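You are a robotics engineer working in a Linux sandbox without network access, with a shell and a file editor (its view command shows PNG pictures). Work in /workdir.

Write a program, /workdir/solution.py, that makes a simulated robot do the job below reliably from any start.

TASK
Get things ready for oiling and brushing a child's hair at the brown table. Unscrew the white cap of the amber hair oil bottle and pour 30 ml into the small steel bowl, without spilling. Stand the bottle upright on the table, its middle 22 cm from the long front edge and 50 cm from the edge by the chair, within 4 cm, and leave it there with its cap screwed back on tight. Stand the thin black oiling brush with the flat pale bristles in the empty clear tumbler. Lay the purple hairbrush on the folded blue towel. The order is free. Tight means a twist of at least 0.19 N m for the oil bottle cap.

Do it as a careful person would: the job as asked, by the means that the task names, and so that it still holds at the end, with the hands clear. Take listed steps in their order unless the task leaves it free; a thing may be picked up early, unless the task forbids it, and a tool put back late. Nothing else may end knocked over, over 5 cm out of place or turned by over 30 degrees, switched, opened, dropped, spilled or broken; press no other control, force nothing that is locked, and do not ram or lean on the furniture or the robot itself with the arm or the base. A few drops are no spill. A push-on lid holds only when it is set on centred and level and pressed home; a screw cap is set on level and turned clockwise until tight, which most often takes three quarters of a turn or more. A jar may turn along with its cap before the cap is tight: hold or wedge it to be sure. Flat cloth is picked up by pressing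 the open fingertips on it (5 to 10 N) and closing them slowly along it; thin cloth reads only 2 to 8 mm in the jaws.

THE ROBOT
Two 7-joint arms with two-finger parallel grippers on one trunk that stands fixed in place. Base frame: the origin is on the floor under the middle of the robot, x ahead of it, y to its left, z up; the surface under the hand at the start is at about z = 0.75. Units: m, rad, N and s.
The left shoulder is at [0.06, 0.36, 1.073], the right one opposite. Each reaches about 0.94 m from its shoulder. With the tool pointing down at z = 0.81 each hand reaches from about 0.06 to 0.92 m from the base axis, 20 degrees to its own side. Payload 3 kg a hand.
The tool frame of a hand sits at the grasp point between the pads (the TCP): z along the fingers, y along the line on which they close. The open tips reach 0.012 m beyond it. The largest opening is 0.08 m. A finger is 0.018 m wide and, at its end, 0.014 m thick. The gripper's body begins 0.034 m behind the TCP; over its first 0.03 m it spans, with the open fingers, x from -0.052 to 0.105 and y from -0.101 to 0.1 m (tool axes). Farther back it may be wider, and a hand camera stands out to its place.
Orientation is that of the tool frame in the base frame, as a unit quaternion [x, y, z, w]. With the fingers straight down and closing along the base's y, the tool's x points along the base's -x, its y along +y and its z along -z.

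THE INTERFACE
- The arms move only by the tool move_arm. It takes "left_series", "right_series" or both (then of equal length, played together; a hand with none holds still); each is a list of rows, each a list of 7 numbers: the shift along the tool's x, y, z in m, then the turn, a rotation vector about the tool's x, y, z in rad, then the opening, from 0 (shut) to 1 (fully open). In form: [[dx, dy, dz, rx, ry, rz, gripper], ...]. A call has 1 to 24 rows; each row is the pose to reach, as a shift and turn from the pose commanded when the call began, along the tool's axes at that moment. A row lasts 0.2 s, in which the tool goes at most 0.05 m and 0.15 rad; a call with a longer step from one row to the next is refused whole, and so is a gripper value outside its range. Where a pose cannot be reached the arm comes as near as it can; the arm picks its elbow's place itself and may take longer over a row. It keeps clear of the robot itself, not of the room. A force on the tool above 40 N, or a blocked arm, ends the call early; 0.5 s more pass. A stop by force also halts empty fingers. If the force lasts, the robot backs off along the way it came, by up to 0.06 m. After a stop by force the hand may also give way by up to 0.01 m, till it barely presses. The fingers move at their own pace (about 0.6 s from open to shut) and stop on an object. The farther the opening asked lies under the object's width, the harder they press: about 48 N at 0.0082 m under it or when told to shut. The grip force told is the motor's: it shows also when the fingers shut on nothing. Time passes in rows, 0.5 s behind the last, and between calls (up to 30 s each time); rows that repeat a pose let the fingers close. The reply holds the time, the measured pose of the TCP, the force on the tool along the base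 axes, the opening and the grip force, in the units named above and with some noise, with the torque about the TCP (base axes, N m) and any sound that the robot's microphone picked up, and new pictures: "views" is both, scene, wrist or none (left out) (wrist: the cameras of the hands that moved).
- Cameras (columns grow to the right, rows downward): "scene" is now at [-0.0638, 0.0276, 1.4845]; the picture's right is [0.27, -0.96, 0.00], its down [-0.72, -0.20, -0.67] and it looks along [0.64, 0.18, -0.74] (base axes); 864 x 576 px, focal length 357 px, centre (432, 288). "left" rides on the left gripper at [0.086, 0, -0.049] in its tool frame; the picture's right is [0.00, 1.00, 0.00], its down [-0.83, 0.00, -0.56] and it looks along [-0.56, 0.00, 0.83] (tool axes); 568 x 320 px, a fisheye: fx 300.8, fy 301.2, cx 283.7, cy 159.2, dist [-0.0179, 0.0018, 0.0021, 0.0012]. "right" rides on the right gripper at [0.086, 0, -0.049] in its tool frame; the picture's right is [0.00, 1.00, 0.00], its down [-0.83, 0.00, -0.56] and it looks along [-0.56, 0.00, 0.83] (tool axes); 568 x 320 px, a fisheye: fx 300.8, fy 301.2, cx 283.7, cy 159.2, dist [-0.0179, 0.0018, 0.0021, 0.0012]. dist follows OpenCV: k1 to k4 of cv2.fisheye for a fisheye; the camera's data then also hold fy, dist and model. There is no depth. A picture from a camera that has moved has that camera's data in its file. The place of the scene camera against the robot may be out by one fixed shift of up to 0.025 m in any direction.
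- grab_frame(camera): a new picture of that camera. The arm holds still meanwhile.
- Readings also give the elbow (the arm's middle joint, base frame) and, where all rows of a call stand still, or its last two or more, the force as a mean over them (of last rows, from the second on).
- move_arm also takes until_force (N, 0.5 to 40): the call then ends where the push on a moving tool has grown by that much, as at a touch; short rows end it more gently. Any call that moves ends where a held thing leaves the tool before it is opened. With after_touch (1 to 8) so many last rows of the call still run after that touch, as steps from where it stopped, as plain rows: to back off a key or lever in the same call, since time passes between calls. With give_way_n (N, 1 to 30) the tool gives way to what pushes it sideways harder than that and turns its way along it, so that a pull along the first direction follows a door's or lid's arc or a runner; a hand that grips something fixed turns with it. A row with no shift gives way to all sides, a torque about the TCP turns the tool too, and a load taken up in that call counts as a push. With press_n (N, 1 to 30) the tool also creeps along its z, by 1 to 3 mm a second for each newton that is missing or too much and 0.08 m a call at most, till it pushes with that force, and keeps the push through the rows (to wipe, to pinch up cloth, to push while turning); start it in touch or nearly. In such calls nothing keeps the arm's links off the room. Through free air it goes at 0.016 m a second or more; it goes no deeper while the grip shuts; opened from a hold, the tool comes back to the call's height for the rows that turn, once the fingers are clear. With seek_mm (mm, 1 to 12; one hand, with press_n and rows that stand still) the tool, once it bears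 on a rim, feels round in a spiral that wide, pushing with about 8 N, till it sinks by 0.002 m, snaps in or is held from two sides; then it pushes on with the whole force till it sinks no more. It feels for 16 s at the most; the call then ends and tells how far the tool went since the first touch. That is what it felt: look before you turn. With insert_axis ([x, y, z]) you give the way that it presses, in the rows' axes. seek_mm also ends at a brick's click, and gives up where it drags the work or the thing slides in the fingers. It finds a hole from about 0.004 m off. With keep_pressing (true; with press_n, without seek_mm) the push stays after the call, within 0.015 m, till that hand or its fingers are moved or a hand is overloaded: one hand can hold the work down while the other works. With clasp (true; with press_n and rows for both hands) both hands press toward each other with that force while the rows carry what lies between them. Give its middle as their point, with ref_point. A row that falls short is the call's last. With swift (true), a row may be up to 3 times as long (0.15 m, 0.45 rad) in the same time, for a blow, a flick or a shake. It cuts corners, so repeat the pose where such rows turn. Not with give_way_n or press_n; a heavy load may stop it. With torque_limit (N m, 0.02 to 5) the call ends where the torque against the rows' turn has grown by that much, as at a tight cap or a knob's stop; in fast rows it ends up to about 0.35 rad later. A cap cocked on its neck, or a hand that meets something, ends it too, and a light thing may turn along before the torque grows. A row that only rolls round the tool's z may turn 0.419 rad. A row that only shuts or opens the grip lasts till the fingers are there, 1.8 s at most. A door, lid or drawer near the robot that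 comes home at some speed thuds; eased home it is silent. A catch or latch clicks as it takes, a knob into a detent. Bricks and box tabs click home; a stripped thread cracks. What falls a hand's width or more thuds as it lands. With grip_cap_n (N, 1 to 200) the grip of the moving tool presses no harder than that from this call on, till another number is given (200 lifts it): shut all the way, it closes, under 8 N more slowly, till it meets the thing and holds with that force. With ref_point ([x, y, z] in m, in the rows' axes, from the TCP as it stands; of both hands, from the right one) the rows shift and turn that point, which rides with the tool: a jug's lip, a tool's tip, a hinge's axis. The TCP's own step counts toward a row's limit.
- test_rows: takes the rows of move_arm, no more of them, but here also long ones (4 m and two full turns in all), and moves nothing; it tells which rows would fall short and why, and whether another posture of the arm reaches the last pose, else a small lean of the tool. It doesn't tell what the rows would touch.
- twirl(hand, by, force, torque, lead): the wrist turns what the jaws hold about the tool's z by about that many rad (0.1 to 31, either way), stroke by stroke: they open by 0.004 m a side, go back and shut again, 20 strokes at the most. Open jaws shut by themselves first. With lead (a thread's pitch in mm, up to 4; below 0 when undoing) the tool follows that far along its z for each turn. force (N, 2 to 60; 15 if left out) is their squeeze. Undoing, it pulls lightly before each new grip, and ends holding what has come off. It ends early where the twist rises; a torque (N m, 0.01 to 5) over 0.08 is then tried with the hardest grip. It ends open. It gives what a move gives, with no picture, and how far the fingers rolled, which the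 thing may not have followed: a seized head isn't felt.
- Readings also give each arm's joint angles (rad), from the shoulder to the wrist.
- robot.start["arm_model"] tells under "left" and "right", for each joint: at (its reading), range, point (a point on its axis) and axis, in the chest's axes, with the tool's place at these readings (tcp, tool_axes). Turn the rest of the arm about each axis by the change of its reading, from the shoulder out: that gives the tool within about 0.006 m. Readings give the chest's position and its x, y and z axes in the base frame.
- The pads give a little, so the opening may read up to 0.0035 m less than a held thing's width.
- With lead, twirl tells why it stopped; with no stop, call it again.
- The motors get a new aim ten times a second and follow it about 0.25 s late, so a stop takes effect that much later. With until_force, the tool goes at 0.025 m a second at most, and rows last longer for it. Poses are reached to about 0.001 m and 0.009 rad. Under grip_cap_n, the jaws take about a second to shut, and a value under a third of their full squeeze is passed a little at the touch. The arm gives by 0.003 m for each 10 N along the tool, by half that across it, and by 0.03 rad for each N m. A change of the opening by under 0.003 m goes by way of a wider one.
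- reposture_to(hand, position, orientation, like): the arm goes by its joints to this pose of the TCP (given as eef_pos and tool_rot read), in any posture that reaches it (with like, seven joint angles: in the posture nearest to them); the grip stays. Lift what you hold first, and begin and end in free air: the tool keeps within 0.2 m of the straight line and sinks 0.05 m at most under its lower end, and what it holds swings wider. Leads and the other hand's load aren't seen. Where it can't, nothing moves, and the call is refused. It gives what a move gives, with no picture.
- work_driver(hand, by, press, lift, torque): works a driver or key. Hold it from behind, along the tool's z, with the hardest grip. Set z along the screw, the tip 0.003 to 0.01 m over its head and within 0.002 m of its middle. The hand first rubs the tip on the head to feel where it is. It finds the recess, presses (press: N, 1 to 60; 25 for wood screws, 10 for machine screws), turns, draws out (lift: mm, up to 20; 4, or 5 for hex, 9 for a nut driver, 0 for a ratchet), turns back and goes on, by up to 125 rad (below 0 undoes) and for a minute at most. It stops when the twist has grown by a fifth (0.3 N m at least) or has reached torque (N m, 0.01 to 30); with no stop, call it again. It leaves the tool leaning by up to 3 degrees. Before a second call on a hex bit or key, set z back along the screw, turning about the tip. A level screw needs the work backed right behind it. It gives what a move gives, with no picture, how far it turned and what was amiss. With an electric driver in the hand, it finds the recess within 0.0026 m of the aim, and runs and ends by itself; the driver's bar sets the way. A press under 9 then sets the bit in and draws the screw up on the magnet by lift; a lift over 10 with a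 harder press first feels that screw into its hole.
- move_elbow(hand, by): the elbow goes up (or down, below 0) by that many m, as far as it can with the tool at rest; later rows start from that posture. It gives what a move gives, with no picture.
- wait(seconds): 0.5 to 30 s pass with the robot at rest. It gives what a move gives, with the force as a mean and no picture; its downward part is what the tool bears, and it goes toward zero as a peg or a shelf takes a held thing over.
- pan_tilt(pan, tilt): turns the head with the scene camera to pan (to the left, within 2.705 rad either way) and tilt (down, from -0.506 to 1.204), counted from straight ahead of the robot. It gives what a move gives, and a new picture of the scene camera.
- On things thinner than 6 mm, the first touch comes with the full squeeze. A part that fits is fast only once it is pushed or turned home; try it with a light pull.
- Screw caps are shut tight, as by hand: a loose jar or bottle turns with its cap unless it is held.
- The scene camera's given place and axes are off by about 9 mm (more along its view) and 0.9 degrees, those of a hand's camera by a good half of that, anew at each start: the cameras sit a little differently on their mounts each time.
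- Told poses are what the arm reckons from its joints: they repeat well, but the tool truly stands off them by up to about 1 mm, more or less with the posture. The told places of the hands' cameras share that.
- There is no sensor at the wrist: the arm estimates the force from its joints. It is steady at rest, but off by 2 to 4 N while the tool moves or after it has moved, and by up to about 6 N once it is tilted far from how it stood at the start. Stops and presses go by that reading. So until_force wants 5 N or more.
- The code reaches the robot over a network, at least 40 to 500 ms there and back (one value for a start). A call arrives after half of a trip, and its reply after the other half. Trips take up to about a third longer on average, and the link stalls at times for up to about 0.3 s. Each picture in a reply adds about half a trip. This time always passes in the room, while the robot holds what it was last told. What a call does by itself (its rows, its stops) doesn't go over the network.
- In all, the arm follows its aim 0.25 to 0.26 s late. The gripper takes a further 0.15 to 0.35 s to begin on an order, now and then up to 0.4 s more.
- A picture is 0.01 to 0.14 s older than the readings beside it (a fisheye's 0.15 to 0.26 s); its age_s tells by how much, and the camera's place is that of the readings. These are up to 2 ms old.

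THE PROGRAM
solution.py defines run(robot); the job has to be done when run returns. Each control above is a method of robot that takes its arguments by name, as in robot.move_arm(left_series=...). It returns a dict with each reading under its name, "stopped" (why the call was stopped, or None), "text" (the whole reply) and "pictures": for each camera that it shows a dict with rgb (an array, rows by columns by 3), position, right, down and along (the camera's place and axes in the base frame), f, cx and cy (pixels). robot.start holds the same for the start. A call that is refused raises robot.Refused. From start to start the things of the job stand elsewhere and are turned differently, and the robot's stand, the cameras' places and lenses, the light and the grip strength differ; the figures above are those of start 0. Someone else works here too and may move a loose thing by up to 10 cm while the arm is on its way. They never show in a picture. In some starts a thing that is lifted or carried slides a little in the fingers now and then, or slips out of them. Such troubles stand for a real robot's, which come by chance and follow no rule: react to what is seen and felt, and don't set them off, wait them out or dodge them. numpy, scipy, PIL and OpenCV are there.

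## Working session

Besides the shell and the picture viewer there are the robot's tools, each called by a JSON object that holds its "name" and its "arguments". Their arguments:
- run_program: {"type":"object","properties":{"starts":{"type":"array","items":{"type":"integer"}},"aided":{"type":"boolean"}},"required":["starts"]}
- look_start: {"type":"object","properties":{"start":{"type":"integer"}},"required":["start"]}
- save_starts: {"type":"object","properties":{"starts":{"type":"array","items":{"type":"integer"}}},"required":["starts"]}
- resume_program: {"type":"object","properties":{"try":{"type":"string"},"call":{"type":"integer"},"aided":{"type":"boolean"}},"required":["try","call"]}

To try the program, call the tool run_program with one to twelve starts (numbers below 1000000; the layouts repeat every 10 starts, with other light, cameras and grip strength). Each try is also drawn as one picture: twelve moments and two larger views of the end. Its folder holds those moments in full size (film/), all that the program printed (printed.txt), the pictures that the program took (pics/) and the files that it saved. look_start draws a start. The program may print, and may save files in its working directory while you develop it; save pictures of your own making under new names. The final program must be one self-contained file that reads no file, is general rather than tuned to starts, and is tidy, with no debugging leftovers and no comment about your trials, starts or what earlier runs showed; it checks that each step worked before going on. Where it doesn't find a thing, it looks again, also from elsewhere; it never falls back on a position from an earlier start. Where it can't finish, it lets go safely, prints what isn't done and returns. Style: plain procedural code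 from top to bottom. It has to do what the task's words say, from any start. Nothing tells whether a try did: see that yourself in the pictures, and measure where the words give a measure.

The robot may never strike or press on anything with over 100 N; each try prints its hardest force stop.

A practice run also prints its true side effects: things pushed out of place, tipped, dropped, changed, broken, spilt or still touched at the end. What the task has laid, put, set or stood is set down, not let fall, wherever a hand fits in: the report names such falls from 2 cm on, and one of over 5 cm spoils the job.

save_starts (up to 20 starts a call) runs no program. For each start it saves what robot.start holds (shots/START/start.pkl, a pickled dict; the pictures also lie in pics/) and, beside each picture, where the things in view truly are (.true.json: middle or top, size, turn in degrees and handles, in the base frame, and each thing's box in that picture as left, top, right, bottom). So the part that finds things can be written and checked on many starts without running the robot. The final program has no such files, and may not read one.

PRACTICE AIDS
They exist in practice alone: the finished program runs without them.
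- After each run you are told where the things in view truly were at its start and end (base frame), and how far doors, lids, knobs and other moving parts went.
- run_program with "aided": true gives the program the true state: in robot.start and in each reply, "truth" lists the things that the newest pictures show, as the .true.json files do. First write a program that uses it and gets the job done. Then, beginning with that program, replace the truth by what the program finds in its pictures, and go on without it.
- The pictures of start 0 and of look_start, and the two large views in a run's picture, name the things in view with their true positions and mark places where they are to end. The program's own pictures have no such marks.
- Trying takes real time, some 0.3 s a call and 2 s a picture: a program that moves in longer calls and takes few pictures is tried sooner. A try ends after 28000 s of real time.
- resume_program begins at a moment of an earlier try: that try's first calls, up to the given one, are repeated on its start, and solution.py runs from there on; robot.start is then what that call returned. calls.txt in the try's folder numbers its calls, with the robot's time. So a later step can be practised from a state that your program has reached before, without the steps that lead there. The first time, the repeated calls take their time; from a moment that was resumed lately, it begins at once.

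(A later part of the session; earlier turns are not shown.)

```bash
cd /workdir; cat > base.py <<'E'
import numpy as np, cv2, pickle
from scipy.spatial.transform import Rotation as Rot
np.set_printoptions(precision=4,suppress=True,linewidth=200)
NOW={}
GRIP={'left':1.0,'right':1.0}
LOG=[]
LEVEL=np.array([[0.,0,1],[0,-1,0],[1,0,0]])
def note(r):
    NOW.update(r); return r
def pose(h):
    return np.array(NOW[h+'_eef_pos']),Rot.from_quat(NOW[h+'_tool_rot']).as_matrix()
def tool(az,pitch=90,bank=0):
    return Rot.from_euler('ZXY',[az,bank,pitch],degrees=True).as_matrix()@LEVEL
def mid_az(h,p):
    s=1 if h=='left' else -1
    return np.degrees(np.arctan2(p[1]-0.36*s,p[0]-0.06))+(135 if h=='left' else 225)
def angles(h,p,R):
    az,bank,pitch=Rot.from_matrix(R@LEVEL.T).as_euler('ZXY',degrees=True)
    m=mid_az(h,p)
    return np.array([m+(az-m+180)%360-180,(pitch+90)%360-90,bank])
def path(h,p,R,step,turn):
    p0,R0=pose(h)
    a0,a1=angles(h,p0,R0),angles(h,p,R)
    if Rot.from_matrix(R0.T@R).magnitude()<0.6: a1[0]=a0[0]+(a1[0]-a0[0]+180)%360-180
    n=max(1,int(np.ceil(max(np.linalg.norm(p-p0)/step,np.radians(np.abs(a1-a0).sum())/turn))))
    return [(p0+s*(p-p0),tool(*(a0+s*(a1-a0)))) for s in np.linspace(0,1,n+1)[1:]]
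def rows(h,poses):
    p0,R0=pose(h)
    return [[*map(float,R0.T@(p-p0)),*map(float,Rot.from_matrix(R0.T@R).as_rotvec()),float(GRIP[h])] for p,R in poses]
def play(robot,paths,views=None,**kw):
    n=max(len(v) for v in paths.values())
    paths={h:v+[v[-1]]*(n-len(v)) for h,v in paths.items()}
    for i in range(0,n,24):
        k=dict(kw)
        if views and i+24>=n: k['views']=views
        r=note(robot.move_arm(**{h+'_series':rows(h,v[i:i+24]) for h,v in paths.items()},**k))
        if r['stopped']: print('STOP',list(paths),r['stopped']); break
    for h,v in paths.items():
        p1,R1=pose(h)
        e=np.linalg.norm(p1-v[-1][0]),Rot.from_matrix(R1.T@v[-1][1]).magnitude()
        if not r['stopped'] and (e[0]>0.005 or e[1]>0.02): print('off',h,np.round(e,4),NOW[h+'_joint angles'])
    return r
def go(robot,h,p=None,R=None,grip=None,step=0.04,turn=0.13,hold=0,**kw):
    if grip is not None: GRIP[h]=grip
    p0,R0=pose(h)
    p=p0 if p is None else np.array(p,float); R=R0 if R is None else R
    v=path(h,p,R,step,turn)
    return play(robot,{h:v+[v[-1]]*hold},**kw)
def go2(robot,L,Rr,**kw):
    return play(robot,{'left':path('left',np.array(L[0]),L[1],.04,.13),'right':path('right',np.array(Rr[0]),Rr[1],.04,.13)},**kw)
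TRUTH={}
def snap(robot,cam,tag):
    g=robot.grab_frame(camera=cam)
    return keep(g,tag)
def keep(g,tag):
    for t in g.get('truth',[]): TRUTH[t['name']]=t
    LOG.append(dict(tag=tag,pics=g['pictures'],truth=g.get('truth'),all=dict(TRUTH),now={k:v for k,v in NOW.items() if k not in('pictures','truth','text')}))
    return g
def dump():
    for l in LOG:
        for c,p in l['pics'].items():
            if isinstance(p['rgb'],np.ndarray): p['rgb']=cv2.imencode('.png',p['rgb'])[1].tobytes()
    pickle.dump(LOG,open('log.pkl','wb'))
def C(n): return np.array(TRUTH[n]['centre'])
def rel(h,n):
    p,R=pose(h); return np.round(R.T@(C(n)-p),3)
def st(tag,h,*names):
    print(tag,'t',NOW['clock'],h,'open',NOW[h+'_opening'],NOW[h+'_grasp_force'],'F',NOW[h+'_ft_force'],*[(n,rel(h,n).tolist(),TRUTH[n].get('tilt')) for n in names])
SURVEY=[(([0.40,0.25,1.06],(180,80)),([0.40,-0.25,1.06],(180,80))),
        (([0.52,0.30,1.05],(90,70)),([0.52,-0.32,1.05],(270,70))),
        (([0.62,0.22,1.04],(10,75)),([0.58,-0.20,1.04],(340,80))),
        (([0.58,0.20,1.03],(130,105)),([0.52,-0.22,1.03],(230,105))),
        (([0.62,0.16,1.03],(200,85)),([0.52,-0.28,1.03],(110,70)))]
def survey(robot):
    for L,R in SURVEY:
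        keep(go2(robot,(L[0],tool(*L[1])),(R[0],tool(*R[1])),views='wrist'),'survey')
E
cat > exp4.py <<'E'
Z=np.array([0,0,1.])
PARK={'left':([0.45,0.33,1.08],tool(150)),'right':([0.45,-0.33,1.08],tool(200))}
def park(robot,h): go(robot,h,*PARK[h])
def hairbrush(robot):
    t=TRUTH['hairbrush']; c=C('hairbrush'); u=np.array(t['handles'][0])-c; u[2]=0; u/=np.linalg.norm(u)
    b=C('hair oil bottle')
    s=max((0.04,0.06,0.08,0.095),key=lambda s:min(0.065,abs((c+s*u-b)@u) if np.linalg.norm((c+s*u-b)[:2])<0.135 else 1)-s*0.01)
    az=np.degrees(np.arctan2(-u[1],-u[0]))
    flip=abs((az-90+180)%360-180)>90
    if flip: az+=180
    g=c+s*u; g[2]=0.764
    go(robot,'left',[g[0],g[1],1.0],tool(az),grip=0.6)
    go(robot,'left',[g[0],g[1],0.93]); snap(robot,'left','hb_above')
    if np.linalg.norm(C('hairbrush')-c)>0.004: print('MOVED hairbrush'); return hairbrush(robot)
    go(robot,'left',g+0.02*Z,step=0.03); go(robot,'left',g,until_force=8)
    go(robot,'left',grip=0,hold=4); snap(robot,'left','hb_grip'); st('hb grip','left','hairbrush')
    go(robot,'left',g+0.18*Z,step=0.03); snap(robot,'left','hb_lift'); st('hb lift','left','hairbrush')
    w=C('folded hand towel'); yaw=TRUTH['folded hand towel']['yaw']
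    az2=min((yaw,yaw+180),key=lambda a:abs((a-100+180)%360-180))
    R=tool(az2); off=R[:,0]*(s if flip else -s)
    go(robot,'left',[*(w+off)[:2],0.94],R,step=0.03); snap(robot,'left','hb_carry'); st('hb carry','left','hairbrush')
    if np.linalg.norm(C('folded hand towel')-w)>0.004: print('MOVED towel'); w=C('folded hand towel')
    go(robot,'left',[*(w+off)[:2],0.85],R,step=0.03)
    go(robot,'left',[*(w+off)[:2],0.80],R,until_force=6); snap(robot,'left','hb_down'); st('hb down','left','hairbrush'); print(pose('left')[0],TRUTH['hairbrush'])
    go(robot,'left',grip=0.6,hold=4)
    go(robot,'left',pose('left')[0]+0.16*Z); snap(robot,'left','hb_done'); print(TRUTH['hairbrush'])
    park(robot,'left')
def brush(robot):
    c=C('oiling brush'); yaw=TRUTH['oiling brush']['yaw']; u=np.array([np.cos(np.radians(yaw)),np.sin(np.radians(yaw)),0])
    g=c-0.05*u
    m=mid_az('right',g)
    B=abs((yaw-m+180)%360-180)<145
    tilt=25 if B else 10
    R=tool(yaw,90-tilt) if B else tool(yaw+180,90+tilt)
    g[2]=0.7505+0.012*np.cos(np.radians(tilt))+0.009*np.sin(np.radians(tilt))
    go(robot,'right',[g[0],g[1],1.0],R,grip=0.4)
    go(robot,'right',[g[0],g[1],0.90]); snap(robot,'right','ob_above')
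    if np.linalg.norm(C('oiling brush')-c)>0.004: print('MOVED oiling brush'); return brush(robot)
    go(robot,'right',g+0.02*Z,step=0.03); go(robot,'right',g,until_force=8)
    go(robot,'right',grip=0,hold=4); snap(robot,'right','ob_grip'); st('ob grip','right','oiling brush')
    p,R=pose('right'); tip=R.T@(c+0.0845*u-p)
    go(robot,'right',g+0.24*Z,step=0.03); snap(robot,'right','ob_lift'); st('ob lift','right','oiling brush')
    w=C('tumbler'); head=np.degrees(np.arctan2(w[1]+0.36,w[0]-0.06))
    rho=90-tilt-15
    R=tool(head+200,90+rho) if B else tool(head+60,90-rho)
    top=np.array([w[0],w[1],0.89])
    go(robot,'right',top-R@tip+0.03*Z,R,step=0.03); snap(robot,'right','ob_carry'); snap(robot,'scene','ob_carry_s');st('ob carry','right','oiling brush'); print(NOW['right_joint angles'])
    if np.linalg.norm(C('tumbler')-w)>0.004: print('MOVED tumbler'); w=C('tumbler'); top[:2]=w[:2]
    go(robot,'right',top-R@tip,R)
    top[2]=0.79; go(robot,'right',top-R@tip,R,step=0.02)
    top[2]=0.755; go(robot,'right',top-R@tip,R,until_force=5); snap(robot,'right','ob_down'); st('ob down','right','oiling brush'); print('tip',pose('right')[0]+pose('right')[1]@tip,TRUTH['oiling brush'])
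    go(robot,'right',grip=0.5,hold=4)
    go(robot,'right',pose('right')[0]-0.07*R[:,2],step=0.02); snap(robot,'right','ob_done');snap(robot,'scene','ob_done_s'); print(TRUTH['oiling brush'],TRUTH['tumbler'])
    go(robot,'right',pose('right')[0]+0.1*Z)
    park(robot,'right')
def oil(robot):
    b=C('oil bottle cap'); D=tool(100)
    go(robot,'left',[b[0],b[1],1.02],D,grip=0.7)
    go(robot,'left',[b[0],b[1],0.94],D); snap(robot,'left','cap_above')
    if np.linalg.norm(C('oil bottle cap')-b)>0.004: print('MOVED bottle'); return oil(robot)
    go(robot,'left',[b[0],b[1],0.91],D); snap(robot,'left','cap_near')
    go(robot,'left',[b[0],b[1],0.873],D,step=0.02)
    go(robot,'left',grip=0,hold=4); snap(robot,'left','cap_grip'); st('cap grip','left','oil bottle cap','hair oil bottle')
    H=np.array([0.5,0.0,1.03])
    go(robot,'left',[b[0],b[1],1.0],D,step=0.02);go(robot,'left',H,D,step=0.02); snap(robot,'left','cap_lift'); st('cap lift','left','oil bottle cap','hair oil bottle')
    G=C('hair oil bottle')+(0.032-0.061)*Z
    Rh=tool(100,0)
    go(robot,'right',G-0.16*Rh[:,2]+0.06*Z,tool(110,60),grip=1)
    go(robot,'right',G-0.10*Rh[:,2],Rh); snap(robot,'right','side_pre')
    go(robot,'right',G,Rh,step=0.02)
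    go(robot,'right',grip=0,hold=4); snap(robot,'right','side_grip'); st('side grip','right','hair oil bottle')
    G=pose('right'); top=pose('left')[0]
    r=note(robot.twirl(hand='left',by=-12,force=40,lead=-3)); print(r['stopped'],[l for l in r['text'].split('\n') if 'rolled' in l],pose('left')[0]-top)
    off=pose('left')
    go(robot,'left',off[0]+0.03*Z,step=0.01,until_force=10); snap(robot,'left','cap_off'); st('cap off','left','oil bottle cap')
    snap(robot,'right','neck'); st('neck','right','hair oil bottle')
    go(robot,'left',off[0]+0.07*Z,D); snap(robot,'left','cap_off2')
    go(robot,'left',[0.48,0.16,1.09],D,step=0.03)
    bowl=C('steel oil bowl'); lip=np.array([0.09,0,0.009])
    def watch():
        R=tool(100,110); d=R[:,0].copy(); d[2]=0; d/=np.linalg.norm(d); d=np.array([np.cos(np.radians(100)),np.sin(np.radians(100)),0])
        return np.array([bowl[0],bowl[1],0.765])+0.154*d+0.171*Z-R@np.array([0.086,0,-0.049]),R
    def at(th):
        R=tool(105,th); t=np.radians(th)
        h=0.788+0.012+max(0.013*np.sin(t)+0.04/np.tan(t),0.008)
        h=max(h,0.79+0.122*np.cos(t)+0.013*np.sin(t))
        return np.array([bowl[0],bowl[1]-0.005,h])-R@lip,R
    p,R=at(55)
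    go(robot,'right',[p[0],p[1]-0.03,0.95],tool(105,0),step=0.02)
    go(robot,'right',p,R,step=0.02,turn=0.06); snap(robot,'right','pour_pre'); st('pour pre','right','hair oil bottle')
    p,R=watch(); go(robot,'left',p+[0,0.03,0.08],R,step=0.03); snap(robot,'left','watch0')
    if np.linalg.norm(C('steel oil bowl')-bowl)>0.004:
        print('MOVED bowl'); bowl=C('steel oil bowl'); go(robot,'right',pose('right')[0]+0.05*Z);go(robot,'right',*at(55))
    go(robot,'right',*at(72),step=0.02,turn=0.04)
    go(robot,'left',*watch(),step=0.03); snap(robot,'left','watch')
    for th in range(78,94,3):
        go(robot,'right',*at(th),step=0.01,turn=0.02); note(robot.wait(seconds=2)); snap(robot,'left','pour%d'%th)
    note(robot.wait(seconds=2)); snap(robot,'left','pour_end')
    go(robot,'right',*at(70),step=0.01,turn=0.05); snap(robot,'left','poured'); st('poured L','left','oil bottle cap'); snap(robot,'right','poured_r'); st('poured R','right','hair oil bottle')
    go(robot,'left',[0.48,0.16,1.09],D,step=0.03)
    p=pose('right')[0]
    go(robot,'right',[p[0],p[1],0.95],tool(105,0),step=0.02,turn=0.06)
    go(robot,'right',*G,step=0.02); go(robot,'right',*G); snap(robot,'right','neck2'); st('back R','right','hair oil bottle')
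    go(robot,'left',off[0]+0.06*Z,D,step=0.03); go(robot,'left',off[0]+0.03*Z,D); snap(robot,'left','cap_over'); st('back L','left','oil bottle cap')
    d=C('hair oil bottle')-C('oil bottle cap'); d[2]=0; print('offset',d)
    if np.linalg.norm(d)<0.002: d*=0
    go(robot,'left',off[0]+d+0.012*Z,D);go(robot,'left',off[0]+d-0.012*Z,D,until_force=6); print('seat',pose('left')[0]-top)
    r=note(robot.twirl(hand='left',by=12,force=30,lead=3,torque=0.3)); print(r['stopped'],[l for l in r['text'].split('\n') if 'rolled' in l],pose('left')[0]-top)
    GRIP['left']=NOW['left_opening']/0.08
    snap(robot,'left','cap_on'); st('cap on','left','oil bottle cap'); print(C('oil bottle cap')-C('hair oil bottle'),TRUTH['oil bottle cap']['yaw'],TRUTH['hair oil bottle']['yaw'])
    go(robot,'left',grip=0.6,hold=2); go(robot,'left',top+d,D); go(robot,'left',grip=0,hold=4)
    go(robot,'right',grip=1,hold=4); go(robot,'right',G[0]-0.1*Rh[:,2],step=0.03); go(robot,'right',G[0]-0.16*Rh[:,2]+0.06*Z,tool(110,60)); park(robot,'right')
    s=np.array(TRUTH['table front strip']['top']); goal=np.array([s[0]+0.092,s[1]-0.13,0.873])
    go(robot,'left',goal+0.03*Z,D,step=0.02); snap(robot,'left','goal_above'); st('goal','left','oil bottle cap','hair oil bottle')
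    go(robot,'left',goal-0.005*Z,D,until_force=5); go(robot,'left',grip=0.7,hold=4); go(robot,'left',goal+0.12*Z); snap(robot,'left','goal_done')
    park(robot,'left')
def run(robot):
    note(robot.start); keep(robot.start,'start')
    try:
        survey(robot); go2(robot,PARK['left'],PARK['right']); snap(robot,'scene','parked')
        hairbrush(robot); brush(robot); oil(robot)
    finally: dump()
E
cat base.py exp4.py > solution.py
```

```text
(no output)
```

{"name": "run_program", "arguments": {"starts": [0], "aided": true}}

```text
start 0: the program ran to its end; ended at 284 s after 129 calls; force stops 0; side effects: none; picture: runs/006_start0/film.png
truly, at the start (base frame, m): hair oil bottle middle [0.518, 0.017, 0.811], turned -152.0 degrees; steel oil bowl middle [0.397, -0.187, 0.769], turned -57.0 degrees; table front strip top [0.478, 0.14, 0.75], turned -90.0 degrees; oiling brush middle [0.539, -0.136, 0.754], turned 122.0 degrees; tumbler middle [0.677, 0.048, 0.796], turned -132.0 degrees; hairbrush middle [0.431, 0.0, 0.77], turned -90.0 degrees; folded hand towel middle [0.453, 0.392, 0.777], turned 86.0 degrees; oil bottle cap middle [0.518, 0.017, 0.869], turned -152.0 degrees; charging plug middle [0.674, 0.245, 0.753], turned 141.0 degrees; hair piece middle [0.66, -0.325, 0.753], its own corners [[0.641, -0.185, 0.753], [0.621, -0.425, 0.753], [0.693, -0.465, 0.753], [0.679, -0.185, 0.753]], 100% lying open; folded notice middle [0.674, 0.443, 0.765], its own corners [[0.59, 0.408, 0.75], [0.61, 0.392, 0.807], [0.711, 0.516, 0.807], [0.691, 0.532, 0.75]], 53% lying open; hair band middle [0.725, -0.203, 0.752]; phone middle [0.746, 0.352, 0.754], turned 141.0 degrees
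truly, at the end (base frame, m): hair oil bottle middle [0.57, 0.007, 0.811], turned -155.0 degrees; steel oil bowl middle [0.397, -0.187, 0.769], turned -57.0 degrees; table front strip top [0.478, 0.14, 0.75], turned -90.0 degrees; oiling brush middle [0.69, 0.067, 0.832], turned -125.0 degrees; tumbler middle [0.677, 0.048, 0.796], turned -132.0 degrees; hairbrush middle [0.453, 0.392, 0.825], turned -95.0 degrees; folded hand towel middle [0.453, 0.392, 0.777], turned 86.0 degrees; hair piece middle [0.66, -0.325, 0.753], its own corners [[0.641, -0.185, 0.753], [0.621, -0.425, 0.753], [0.693, -0.465, 0.753], [0.679, -0.185, 0.753]], 100% lying open; oil bottle cap middle [0.57, 0.007, 0.869], turned 119.0 degrees; folded notice middle [0.674, 0.443, 0.765], its own corners [[0.59, 0.408, 0.75], [0.61, 0.392, 0.807], [0.711, 0.516, 0.807], [0.691, 0.532, 0.75]], 53% lying open; charging plug middle [0.674, 0.245, 0.753], turned 141.0 degrees; phone middle [0.746, 0.352, 0.754], turned 141.0 degrees; hair band middle [0.725, -0.203, 0.752]
truly, parts that move: section clip jaw turns from 0 (shut) to 26 (open) degrees: -0 at the start, -0 to -0 on the way, -0 at the end; pin box lid turns from 0 (shut) to 115 (open) degrees: -0 at the start, -0 to -0 on the way, -0 at the end; orange hair clip jaw turns from 0 (shut) to 26 (open) degrees: -0 at the start, -0 to -0 on the way, -0 at the end; card wallet flap turns from 0 (shut) to 170 (open) degrees: -0 at the start, -0 to -0 on the way, -0 at the end; right arm of the glasses turns from 0 (shut) to 78 (open) degrees: -0 at the start, -0 to -0 on the way, -0 at the end; left arm of the glasses turns from 0 (shut) to 78 (open) degrees: -0 at the start, -0 to -0 on the way, -0 at the end
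 'oiling brush', 'centre': [0.688, 0.059, 0.844], 'size': [0.169, 0.034, 0.008], 'yaw': -126.0, 'tilt': 75, 'foot_top_z': [0.761, 0.927]}
{'name': 'oiling brush', 'centre': [0.69, 0.067, 0.832], 'size': [0.169, 0.034, 0.008], 'yaw': -125.0, 'tilt': 55, 'foot_top_z': [0.761, 0.903]} {'name': 'tumbler', 'centre': [0.677, 0.048, 0.796], 'size': [0.08, 0.078, 0.092], 'yaw': -132.0, 'tilt': 0, 'foot_top_z': [0.75, 0.842]}
cap grip t 97.5 left open 0.0239 47.9 F [0.8, -0.9, 1.0] ('oil bottle cap', [-0.0, 0.0, 0.003], 0) ('hair oil bottle', [-0.0, 0.0, 0.061], 0)
cap lift t 101.1 left open 0.0239 47.9 F [0.2, -0.1, -0.8] ('oil bottle cap', [-0.0, -0.0, 0.003], 1) ('hair oil bottle', [-0.001, -0.0, 0.061], 1)
side grip t 113.5 right open 0.0423 47.8 F [0.4, -1.5, -1.0] ('hair oil bottle', [0.029, 0.001, 0.001], 1)
it has come off its thread and is still held ['fingers rolled: -5.603'] [-0.0005 -0.0004  0.0088]
cap off t 146.6 left open 0.0239 47.7 F [1.0, -0.9, -0.1] ('oil bottle cap', [-0.0, -0.0, 0.003], 0)
neck t 146.6 right open 0.0421 47.4 F [0.5, -1.2, -1.1] ('hair oil bottle', [0.03, 0.001, 0.0], 1)
pour pre t 162.2 right open 0.0419 46.6 F [0.4, -1.7, -1.0] ('hair oil bottle', [0.028, 0.001, -0.0], 55)
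off right [0.0006 0.0567] [-2.053, -0.168, 2.356, 2.745, 0.826, 0.387, 0.831]
poured L t 205.5 left open 0.0239 47.3 F [-0.4, -1.5, 0.6] ('oil bottle cap', [0.0, 0.0, 0.002], 21)
poured R t 205.5 right open 0.0419 45.6 F [0.8, -0.3, -1.9] ('hair oil bottle', [0.027, 0.001, -0.0], 71)
back R t 219.8 right open 0.0419 46.0 F [1.4, -1.4, -3.2] ('hair oil bottle', [0.028, 0.001, -0.0], 1)
back L t 224.6 left open 0.0239 47.0 F [-0.4, -1.4, -0.2] ('oil bottle cap', [-0.0, 0.0, 0.003], 1)
offset [-0.001  0.     0.   ]
STOP ['left'] stopped in row 1 (left hand): the force on the tool changed by as much as was asked; the commanded pose now lies on the row's line, as far along as the tool got
seat [-0.0006 -0.0008 -0.0006]
the twist at the wrist rose to the torque asked for ['fingers rolled: 4.468'] [-0.0003 -0.0017 -0.0037]
cap on t 255.4 left open 0.0382 0.1 F [-0.4, -0.7, 0.5] ('oil bottle cap', [0.0, -0.0, 0.003], 0)
[0.    0.    0.058] 119.0 -156.0
goal t 274.6 left open 0.0239 47.4 F [0.3, 0.4, 0.5] ('oil bottle cap', [-0.002, -0.0, 0.007], 1) ('hair oil bottle', [-0.001, -0.0, 0.065], 1)
STOP ['left'] stopped in row 1 (left hand): the force on the tool changed by as much as was asked; the commanded pose now lies on the row's line, as far along as the tool got
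```

```bash
cd /workdir; ls runs/006_start0 ; head -22 runs/006_start0/printed.txt | cut -c1-260
```

```text
calls.txt
film
film.png
log.pkl
pics
printed.txt
solution.py
hb grip t 33.4 left open 0.027 48.2 F [-0.1, -2.1, 0.5] ('hairbrush', [-0.095, 0.0, -0.006], 3)
hb lift t 36.0 left open 0.027 48.2 F [0.3, -1.8, -0.8] ('hairbrush', [-0.095, -0.0, -0.006], 3)
hb carry t 39.9 left open 0.027 47.7 F [-0.8, -0.8, -0.7] ('hairbrush', [-0.095, -0.0, -0.006], 3)
STOP ['left'] stopped in row 2 (left hand): the force on the tool changed by as much as was asked; the commanded pose now lies on the row's line, as far along as the tool got
hb down t 44.2 left open 0.027 47.9 F [0.3, -0.8, 1.1] ('hairbrush', [-0.095, 0.0, -0.006], 2)
[0.46   0.4871 0.819 ] {'name': 'hairbrush', 'centre': [0.453, 0.392, 0.825], 'size': [0.234, 0.068, 0.04], 'yaw': -95.0, 'tilt': 2, 'foot_top_z': [0.804, 0.847], 'handles': [[0.458, 0.462, 0.814]]}
{'name': 'hairbrush', 'centre': [0.453, 0.392, 0.825], 'size': [0.234, 0.068, 0.04], 'yaw': -95.0, 'tilt': 3, 'foot_top_z': [0.803, 0.847], 'handles': [[0.458, 0.462, 0.814]]}
ob grip t 63.4 right open 0.0101 48.4 F [1.4, -0.4, 4.0] ('oiling brush', [0.058, -0.001, 0.038], 1)
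ob lift t 66.3 right open 0.0101 48.1 F [1.1, 0.3, -1.1] ('oiling brush', [0.058, -0.001, 0.038], 1)
ob carry t 73.3 right open 0.0097 47.5 F [-0.9, -1.1, -1.0] ('oiling brush', [0.06, -0.002, 0.04], 76)
[-0.141, 0.607, 0.803, 1.848, -0.175, 0.052, -0.382]
STOP ['right'] stopped in row 1 (right hand): the force on the tool changed by as much as was asked; the commanded pose now lies on the row's line, as far along as the tool got
ob down t 78.3 right open 0.0097 47.7 F [0.0, -0.8, -2.9] ('oiling brush', [0.06, -0.002, 0.039], 75)
tip [0.6767 0.0479 0.7823] {'name': 'oiling brush', 'centre': [0.688, 0.059, 0.844], 'size': [0.169, 0.034, 0.008], 'yaw': -126.0, 'tilt': 75, 'foot_top_z': [0.761, 0.927]}
{'name': 'oiling brush', 'centre': [0.69, 0.067, 0.832], 'size': [0.169, 0.034, 0.008], 'yaw': -125.0, 'tilt': 55, 'foot_top_z': [0.761, 0.903]} {'name': 'tumbler', 'centre': [0.677, 0.048, 0.796], 'size': [0.08, 0.078, 0.092], 'yaw': -132.0, 'tilt': 0, 'foot_
cap grip t 97.5 left open 0.0239 47.9 F [0.8, -0.9, 1.0] ('oil bottle cap', [-0.0, 0.0, 0.003], 0) ('hair oil bottle', [-0.0, 0.0, 0.061], 0)
cap lift t 101.1 left open 0.0239 47.9 F [0.2, -0.1, -0.8] ('oil bottle cap', [-0.0, -0.0, 0.003], 1) ('hair oil bottle', [-0.001, -0.0, 0.061], 1)
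side grip t 113.5 right open 0.0423 47.8 F [0.4, -1.5, -1.0] ('hair oil bottle', [0.029, 0.001, 0.001], 1)
it has come off its thread and is still held ['fingers rolled: -5.603'] [-0.0005 -0.0004  0.0088]
cap off t 146.6 left open 0.0239 47.7 F [1.0, -0.9, -0.1] ('oil bottle cap', [-0.0, -0.0, 0.003], 0)
neck t 146.6 right open 0.0421 47.4 F [0.5, -1.2, -1.1] ('hair oil bottle', [0.03, 0.001, 0.0], 1)
pour pre t 162.2 right open 0.0419 46.6 F [0.4, -1.7, -1.0] ('hair oil bottle', [0.028, 0.001, -0.0], 55)
```

View /workdir/runs/006_start0/film.png

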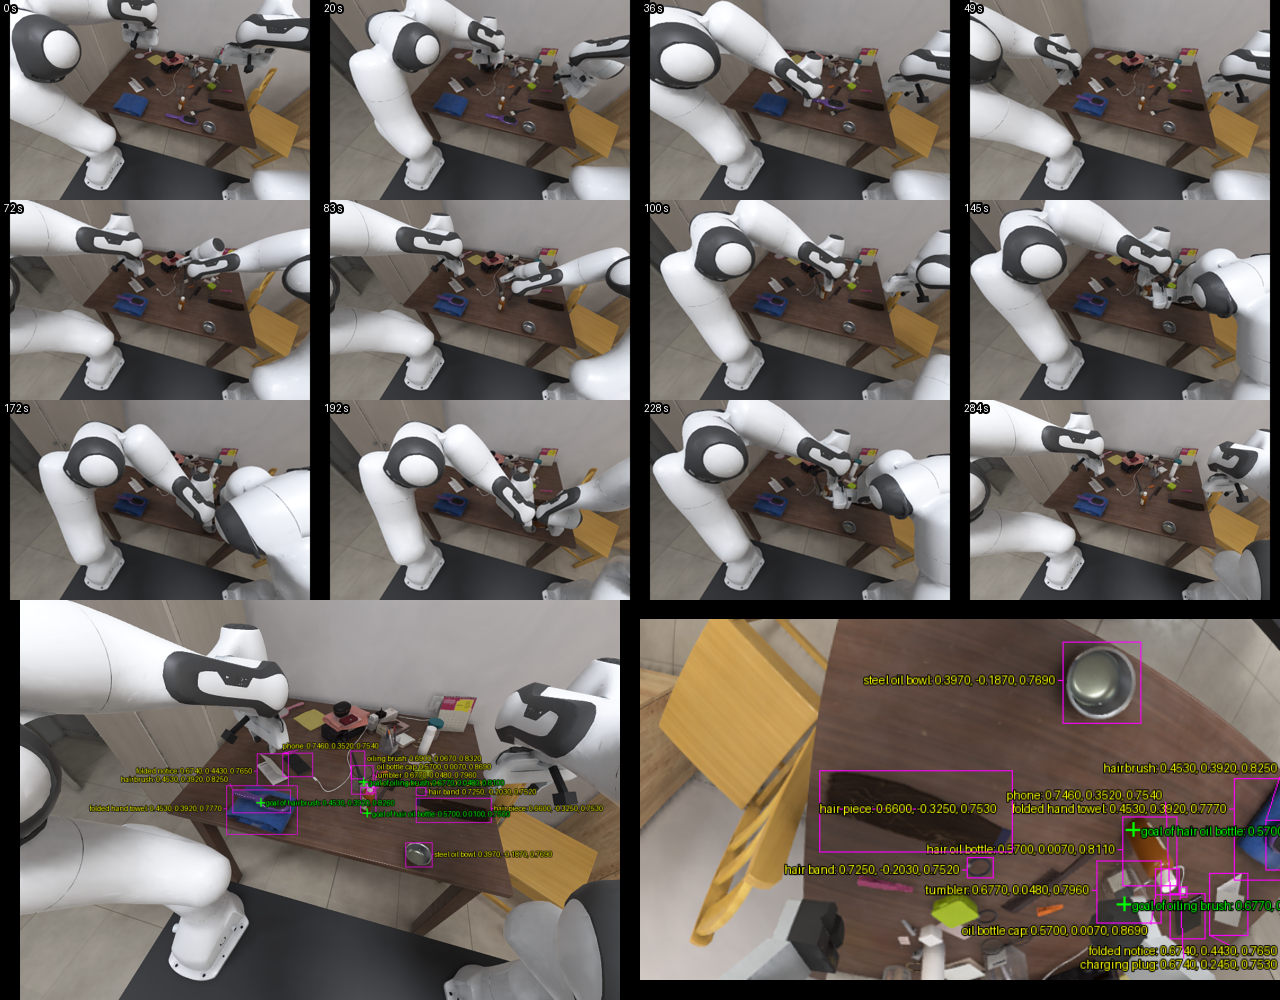

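```bash
cd /workdir; python3 - <<'E'
import pickle
L=pickle.load(open('runs/006_start0/log.pkl','rb'))
for l in L:
    n=l['now']
    print(l['tag'],n['left_joint angles'],n['right_joint angles'],l['all']['oiling brush']['centre'] if l['tag'].startswith('ob') else '', n['right_eef_pos'] if l['tag'].startswith('ob') else '')
E
```

```text
start [0.038, -0.131, 0.054, 1.991, 0.007, 1.281, 0.091] [0.168, -0.202, 0.112, 2.105, 0.024, 1.237, 0.267]  
survey [0.133, -0.48, 0.145, 2.548, 0.113, 1.241, 0.209] [0.185, -0.475, 0.096, 2.548, 0.094, 1.239, 0.229]  
survey [0.215, -0.176, 0.03, 2.327, -0.368, 1.112, -1.145] [0.251, -0.19, -0.045, 2.344, -0.396, 1.096, -1.162]  
survey [0.291, 0.019, -0.028, 2.201, -0.173, 0.689, -2.585] [0.4, -0.038, -0.077, 2.238, -0.154, 0.813, -2.372]  
survey [0.295, -0.056, -0.023, 2.316, 0.234, 0.675, -0.761] [0.3, -0.239, -0.037, 2.513, 0.232, 0.665, -0.775]  
survey [0.332, 0.215, -0.003, 1.883, 0.059, 1.112, 0.644] [0.017, -0.134, 0.042, 2.334, 0.387, 1.075, 1.079]  
parked [0.281, -0.501, -0.187, 2.539, -0.098, 1.1, -0.36] [0.168, -0.494, -0.084, 2.541, -0.042, 1.089, -0.239]  
hb_above [0.646, -0.045, -0.026, 2.534, -0.002, 0.653, -0.934] [0.166, -0.494, -0.084, 2.541, -0.042, 1.089, -0.239]  
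hb_grip [0.625, 0.417, -0.002, 2.508, 0.007, 0.215, -0.939] [0.166, -0.494, -0.084, 2.541, -0.042, 1.089, -0.239]  
hb_lift [0.658, -0.073, -0.035, 2.524, -0.007, 0.693, -0.927] [0.166, -0.494, -0.084, 2.541, -0.042, 1.089, -0.239]  
hb_carry [0.246, -0.195, -0.571, 2.639, -0.166, 0.677, -1.827] [0.166, -0.494, -0.084, 2.541, -0.042, 1.089, -0.239]  
hb_down [0.283, 0.22, -0.52, 2.646, 0.344, 0.319, -2.199] [0.166, -0.494, -0.084, 2.541, -0.042, 1.089, -0.239]  
hb_done [0.297, -0.304, -0.611, 2.604, -0.246, 0.803, -1.766] [0.166, -0.494, -0.084, 2.541, -0.042, 1.089, -0.239]  
ob_above [0.222, -0.494, -0.131, 2.543, -0.077, 1.087, -0.391] [0.162, 0.297, 0.08, 2.145, 0.501, 0.911, 0.895] [0.539, -0.136, 0.754] [0.5662, -0.1784, 0.9001]
ob_grip [0.222, -0.494, -0.133, 2.543, -0.077, 1.087, -0.391] [0.154, 0.593, 0.112, 2.101, 0.581, 0.675, 0.761] [0.528, -0.121, 0.755] [0.5654, -0.1785, 0.765]
ob_lift [0.222, -0.494, -0.133, 2.543, -0.077, 1.087, -0.391] [0.155, 0.124, 0.068, 2.089, 0.447, 1.126, 0.998] [0.528, -0.121, 0.995] [0.5653, -0.1788, 1.0048]
ob_carry [0.222, -0.494, -0.131, 2.543, -0.077, 1.087, -0.391] [-0.141, 0.607, 0.803, 1.848, -0.175, 0.052, -0.382] [0.688, 0.059, 0.981] [0.6915, 0.0667, 1.0528]
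ob_carry_s [0.222, -0.494, -0.131, 2.543, -0.077, 1.087, -0.391] [-0.141, 0.607, 0.803, 1.848, -0.175, 0.052, -0.382] [0.688, 0.059, 0.981] [0.6915, 0.0667, 1.0528]
ob_down [0.222, -0.494, -0.131, 2.543, -0.077, 1.087, -0.391] [0.009, 0.834, 0.62, 1.833, -0.223, -0.18, -0.414] [0.688, 0.059, 0.844] [0.6916, 0.0669, 0.9151]
ob_done [0.222, -0.494, -0.131, 2.543, -0.075, 1.087, -0.391] [-0.194, 0.67, 0.757, 2.058, -0.253, -0.194, -0.391] [0.69, 0.067, 0.832] [0.6595, 0.0237, 0.9594]
ob_done_s [0.222, -0.494, -0.131, 2.543, -0.075, 1.087, -0.391] [-0.194, 0.67, 0.757, 2.058, -0.253, -0.194, -0.391] [0.69, 0.067, 0.832] [0.6595, 0.0237, 0.9594]
cap_above [0.531, 0.237, 0.113, 2.124, -0.044, 0.78, -0.724] [-2.162, 0.705, 2.344, 2.505, -0.511, 1.223, 0.159]  
cap_near [0.529, 0.291, 0.115, 2.133, -0.049, 0.724, -0.721] [-2.161, 0.705, 2.344, 2.505, -0.511, 1.223, 0.159]  
cap_grip [0.534, 0.367, 0.108, 2.138, -0.07, 0.641, -0.703] [-2.161, 0.705, 2.344, 2.505, -0.511, 1.223, 0.159]  
cap_lift [0.532, 0.099, 0.157, 2.054, -0.016, 0.984, -0.698] [-2.161, 0.705, 2.344, 2.505, -0.511, 1.223, 0.159]  
side_pre [0.532, 0.099, 0.157, 2.054, -0.016, 0.983, -0.698] [-2.323, -0.579, 2.393, 2.236, 1.733, 1.915, 0.476]  
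side_grip [0.531, 0.101, 0.157, 2.053, -0.012, 0.984, -0.702] [-2.183, -0.555, 2.478, 2.229, 1.895, 1.773, 0.534]  
cap_off [0.559, 0.065, 0.127, 1.995, 0.002, 1.082, 1.737] [-2.182, -0.555, 2.477, 2.229, 1.895, 1.773, 0.532]  
neck [0.559, 0.065, 0.127, 1.995, 0.002, 1.082, 1.737] [-2.182, -0.555, 2.477, 2.229, 1.895, 1.773, 0.532]  
cap_off2 [0.492, 0.037, 0.197, 1.923, -0.007, 1.183, -0.698] [-2.182, -0.555, 2.477, 2.229, 1.895, 1.773, 0.532]  
pour_pre [0.379, -0.262, 0.061, 2.307, 0.019, 1.093, -0.97] [-1.777, -0.496, 1.883, 2.621, 1.321, 1.138, 0.328]  
watch0 [0.627, 0.033, 0.319, 2.334, 0.298, 0.48, -0.7] [-1.777, -0.496, 1.883, 2.621, 1.321, 1.14, 0.328]  
watch [0.665, 0.262, 0.316, 2.285, 0.23, 0.3, -0.649] [-1.527, -0.569, 1.799, 2.669, 1.325, 0.901, 0.461]  
pour78 [0.665, 0.262, 0.318, 2.286, 0.232, 0.3, -0.651] [-1.463, -0.616, 1.803, 2.679, 1.328, 0.833, 0.513]  
pour81 [0.665, 0.262, 0.318, 2.286, 0.232, 0.3, -0.651] [-2.053, -0.168, 2.356, 2.745, 0.826, 0.387, 0.831]  
pour84 [0.665, 0.262, 0.318, 2.286, 0.232, 0.3, -0.651] [-2.053, -0.168, 2.356, 2.745, 0.826, 0.387, 0.831]  
pour87 [0.665, 0.262, 0.318, 2.286, 0.232, 0.3, -0.651] [-2.428, -0.106, 2.705, 2.796, 0.349, 0.271, 1.253]  
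pour90 [0.665, 0.262, 0.318, 2.286, 0.232, 0.3, -0.651] [-2.222, -0.106, 2.508, 2.806, 0.276, 0.258, 1.33]  
pour93 [0.665, 0.262, 0.318, 2.286, 0.232, 0.3, -0.651] [-2.128, -0.096, 2.396, 2.817, 0.045, 0.255, 1.538]  
pour_end [0.665, 0.262, 0.318, 2.286, 0.232, 0.3, -0.651] [-2.128, -0.096, 2.396, 2.817, 0.045, 0.255, 1.538]  
poured [0.665, 0.262, 0.318, 2.286, 0.232, 0.298, -0.649] [-2.278, -0.134, 2.492, 2.714, 0.937, 0.531, 0.656]  
poured_r [0.665, 0.262, 0.318, 2.286, 0.232, 0.298, -0.649] [-2.278, -0.134, 2.492, 2.714, 0.937, 0.531, 0.656]  
neck2 [0.405, -0.262, 0.033, 2.311, 0.019, 1.093, -0.965] [-2.145, -0.571, 2.436, 2.234, 1.916, 1.794, 0.539]  
cap_over [0.504, 0.066, 0.187, 1.991, -0.016, 1.084, -0.705] [-2.145, -0.572, 2.436, 2.234, 1.916, 1.796, 0.539]  
cap_on [0.414, 0.112, 0.283, 2.051, -0.04, 0.983, -1.257] [-2.142, -0.572, 2.435, 2.234, 1.916, 1.792, 0.534]  
goal_above [0.407, 0.428, 0.204, 1.951, -0.117, 0.771, -0.716] [-0.714, -0.648, 0.707, 2.512, 0.429, 1.194, -0.634]  
goal_done [0.384, 0.293, 0.232, 1.899, -0.077, 0.956, -0.74] [-0.714, -0.646, 0.707, 2.512, 0.429, 1.194, -0.634]  
```

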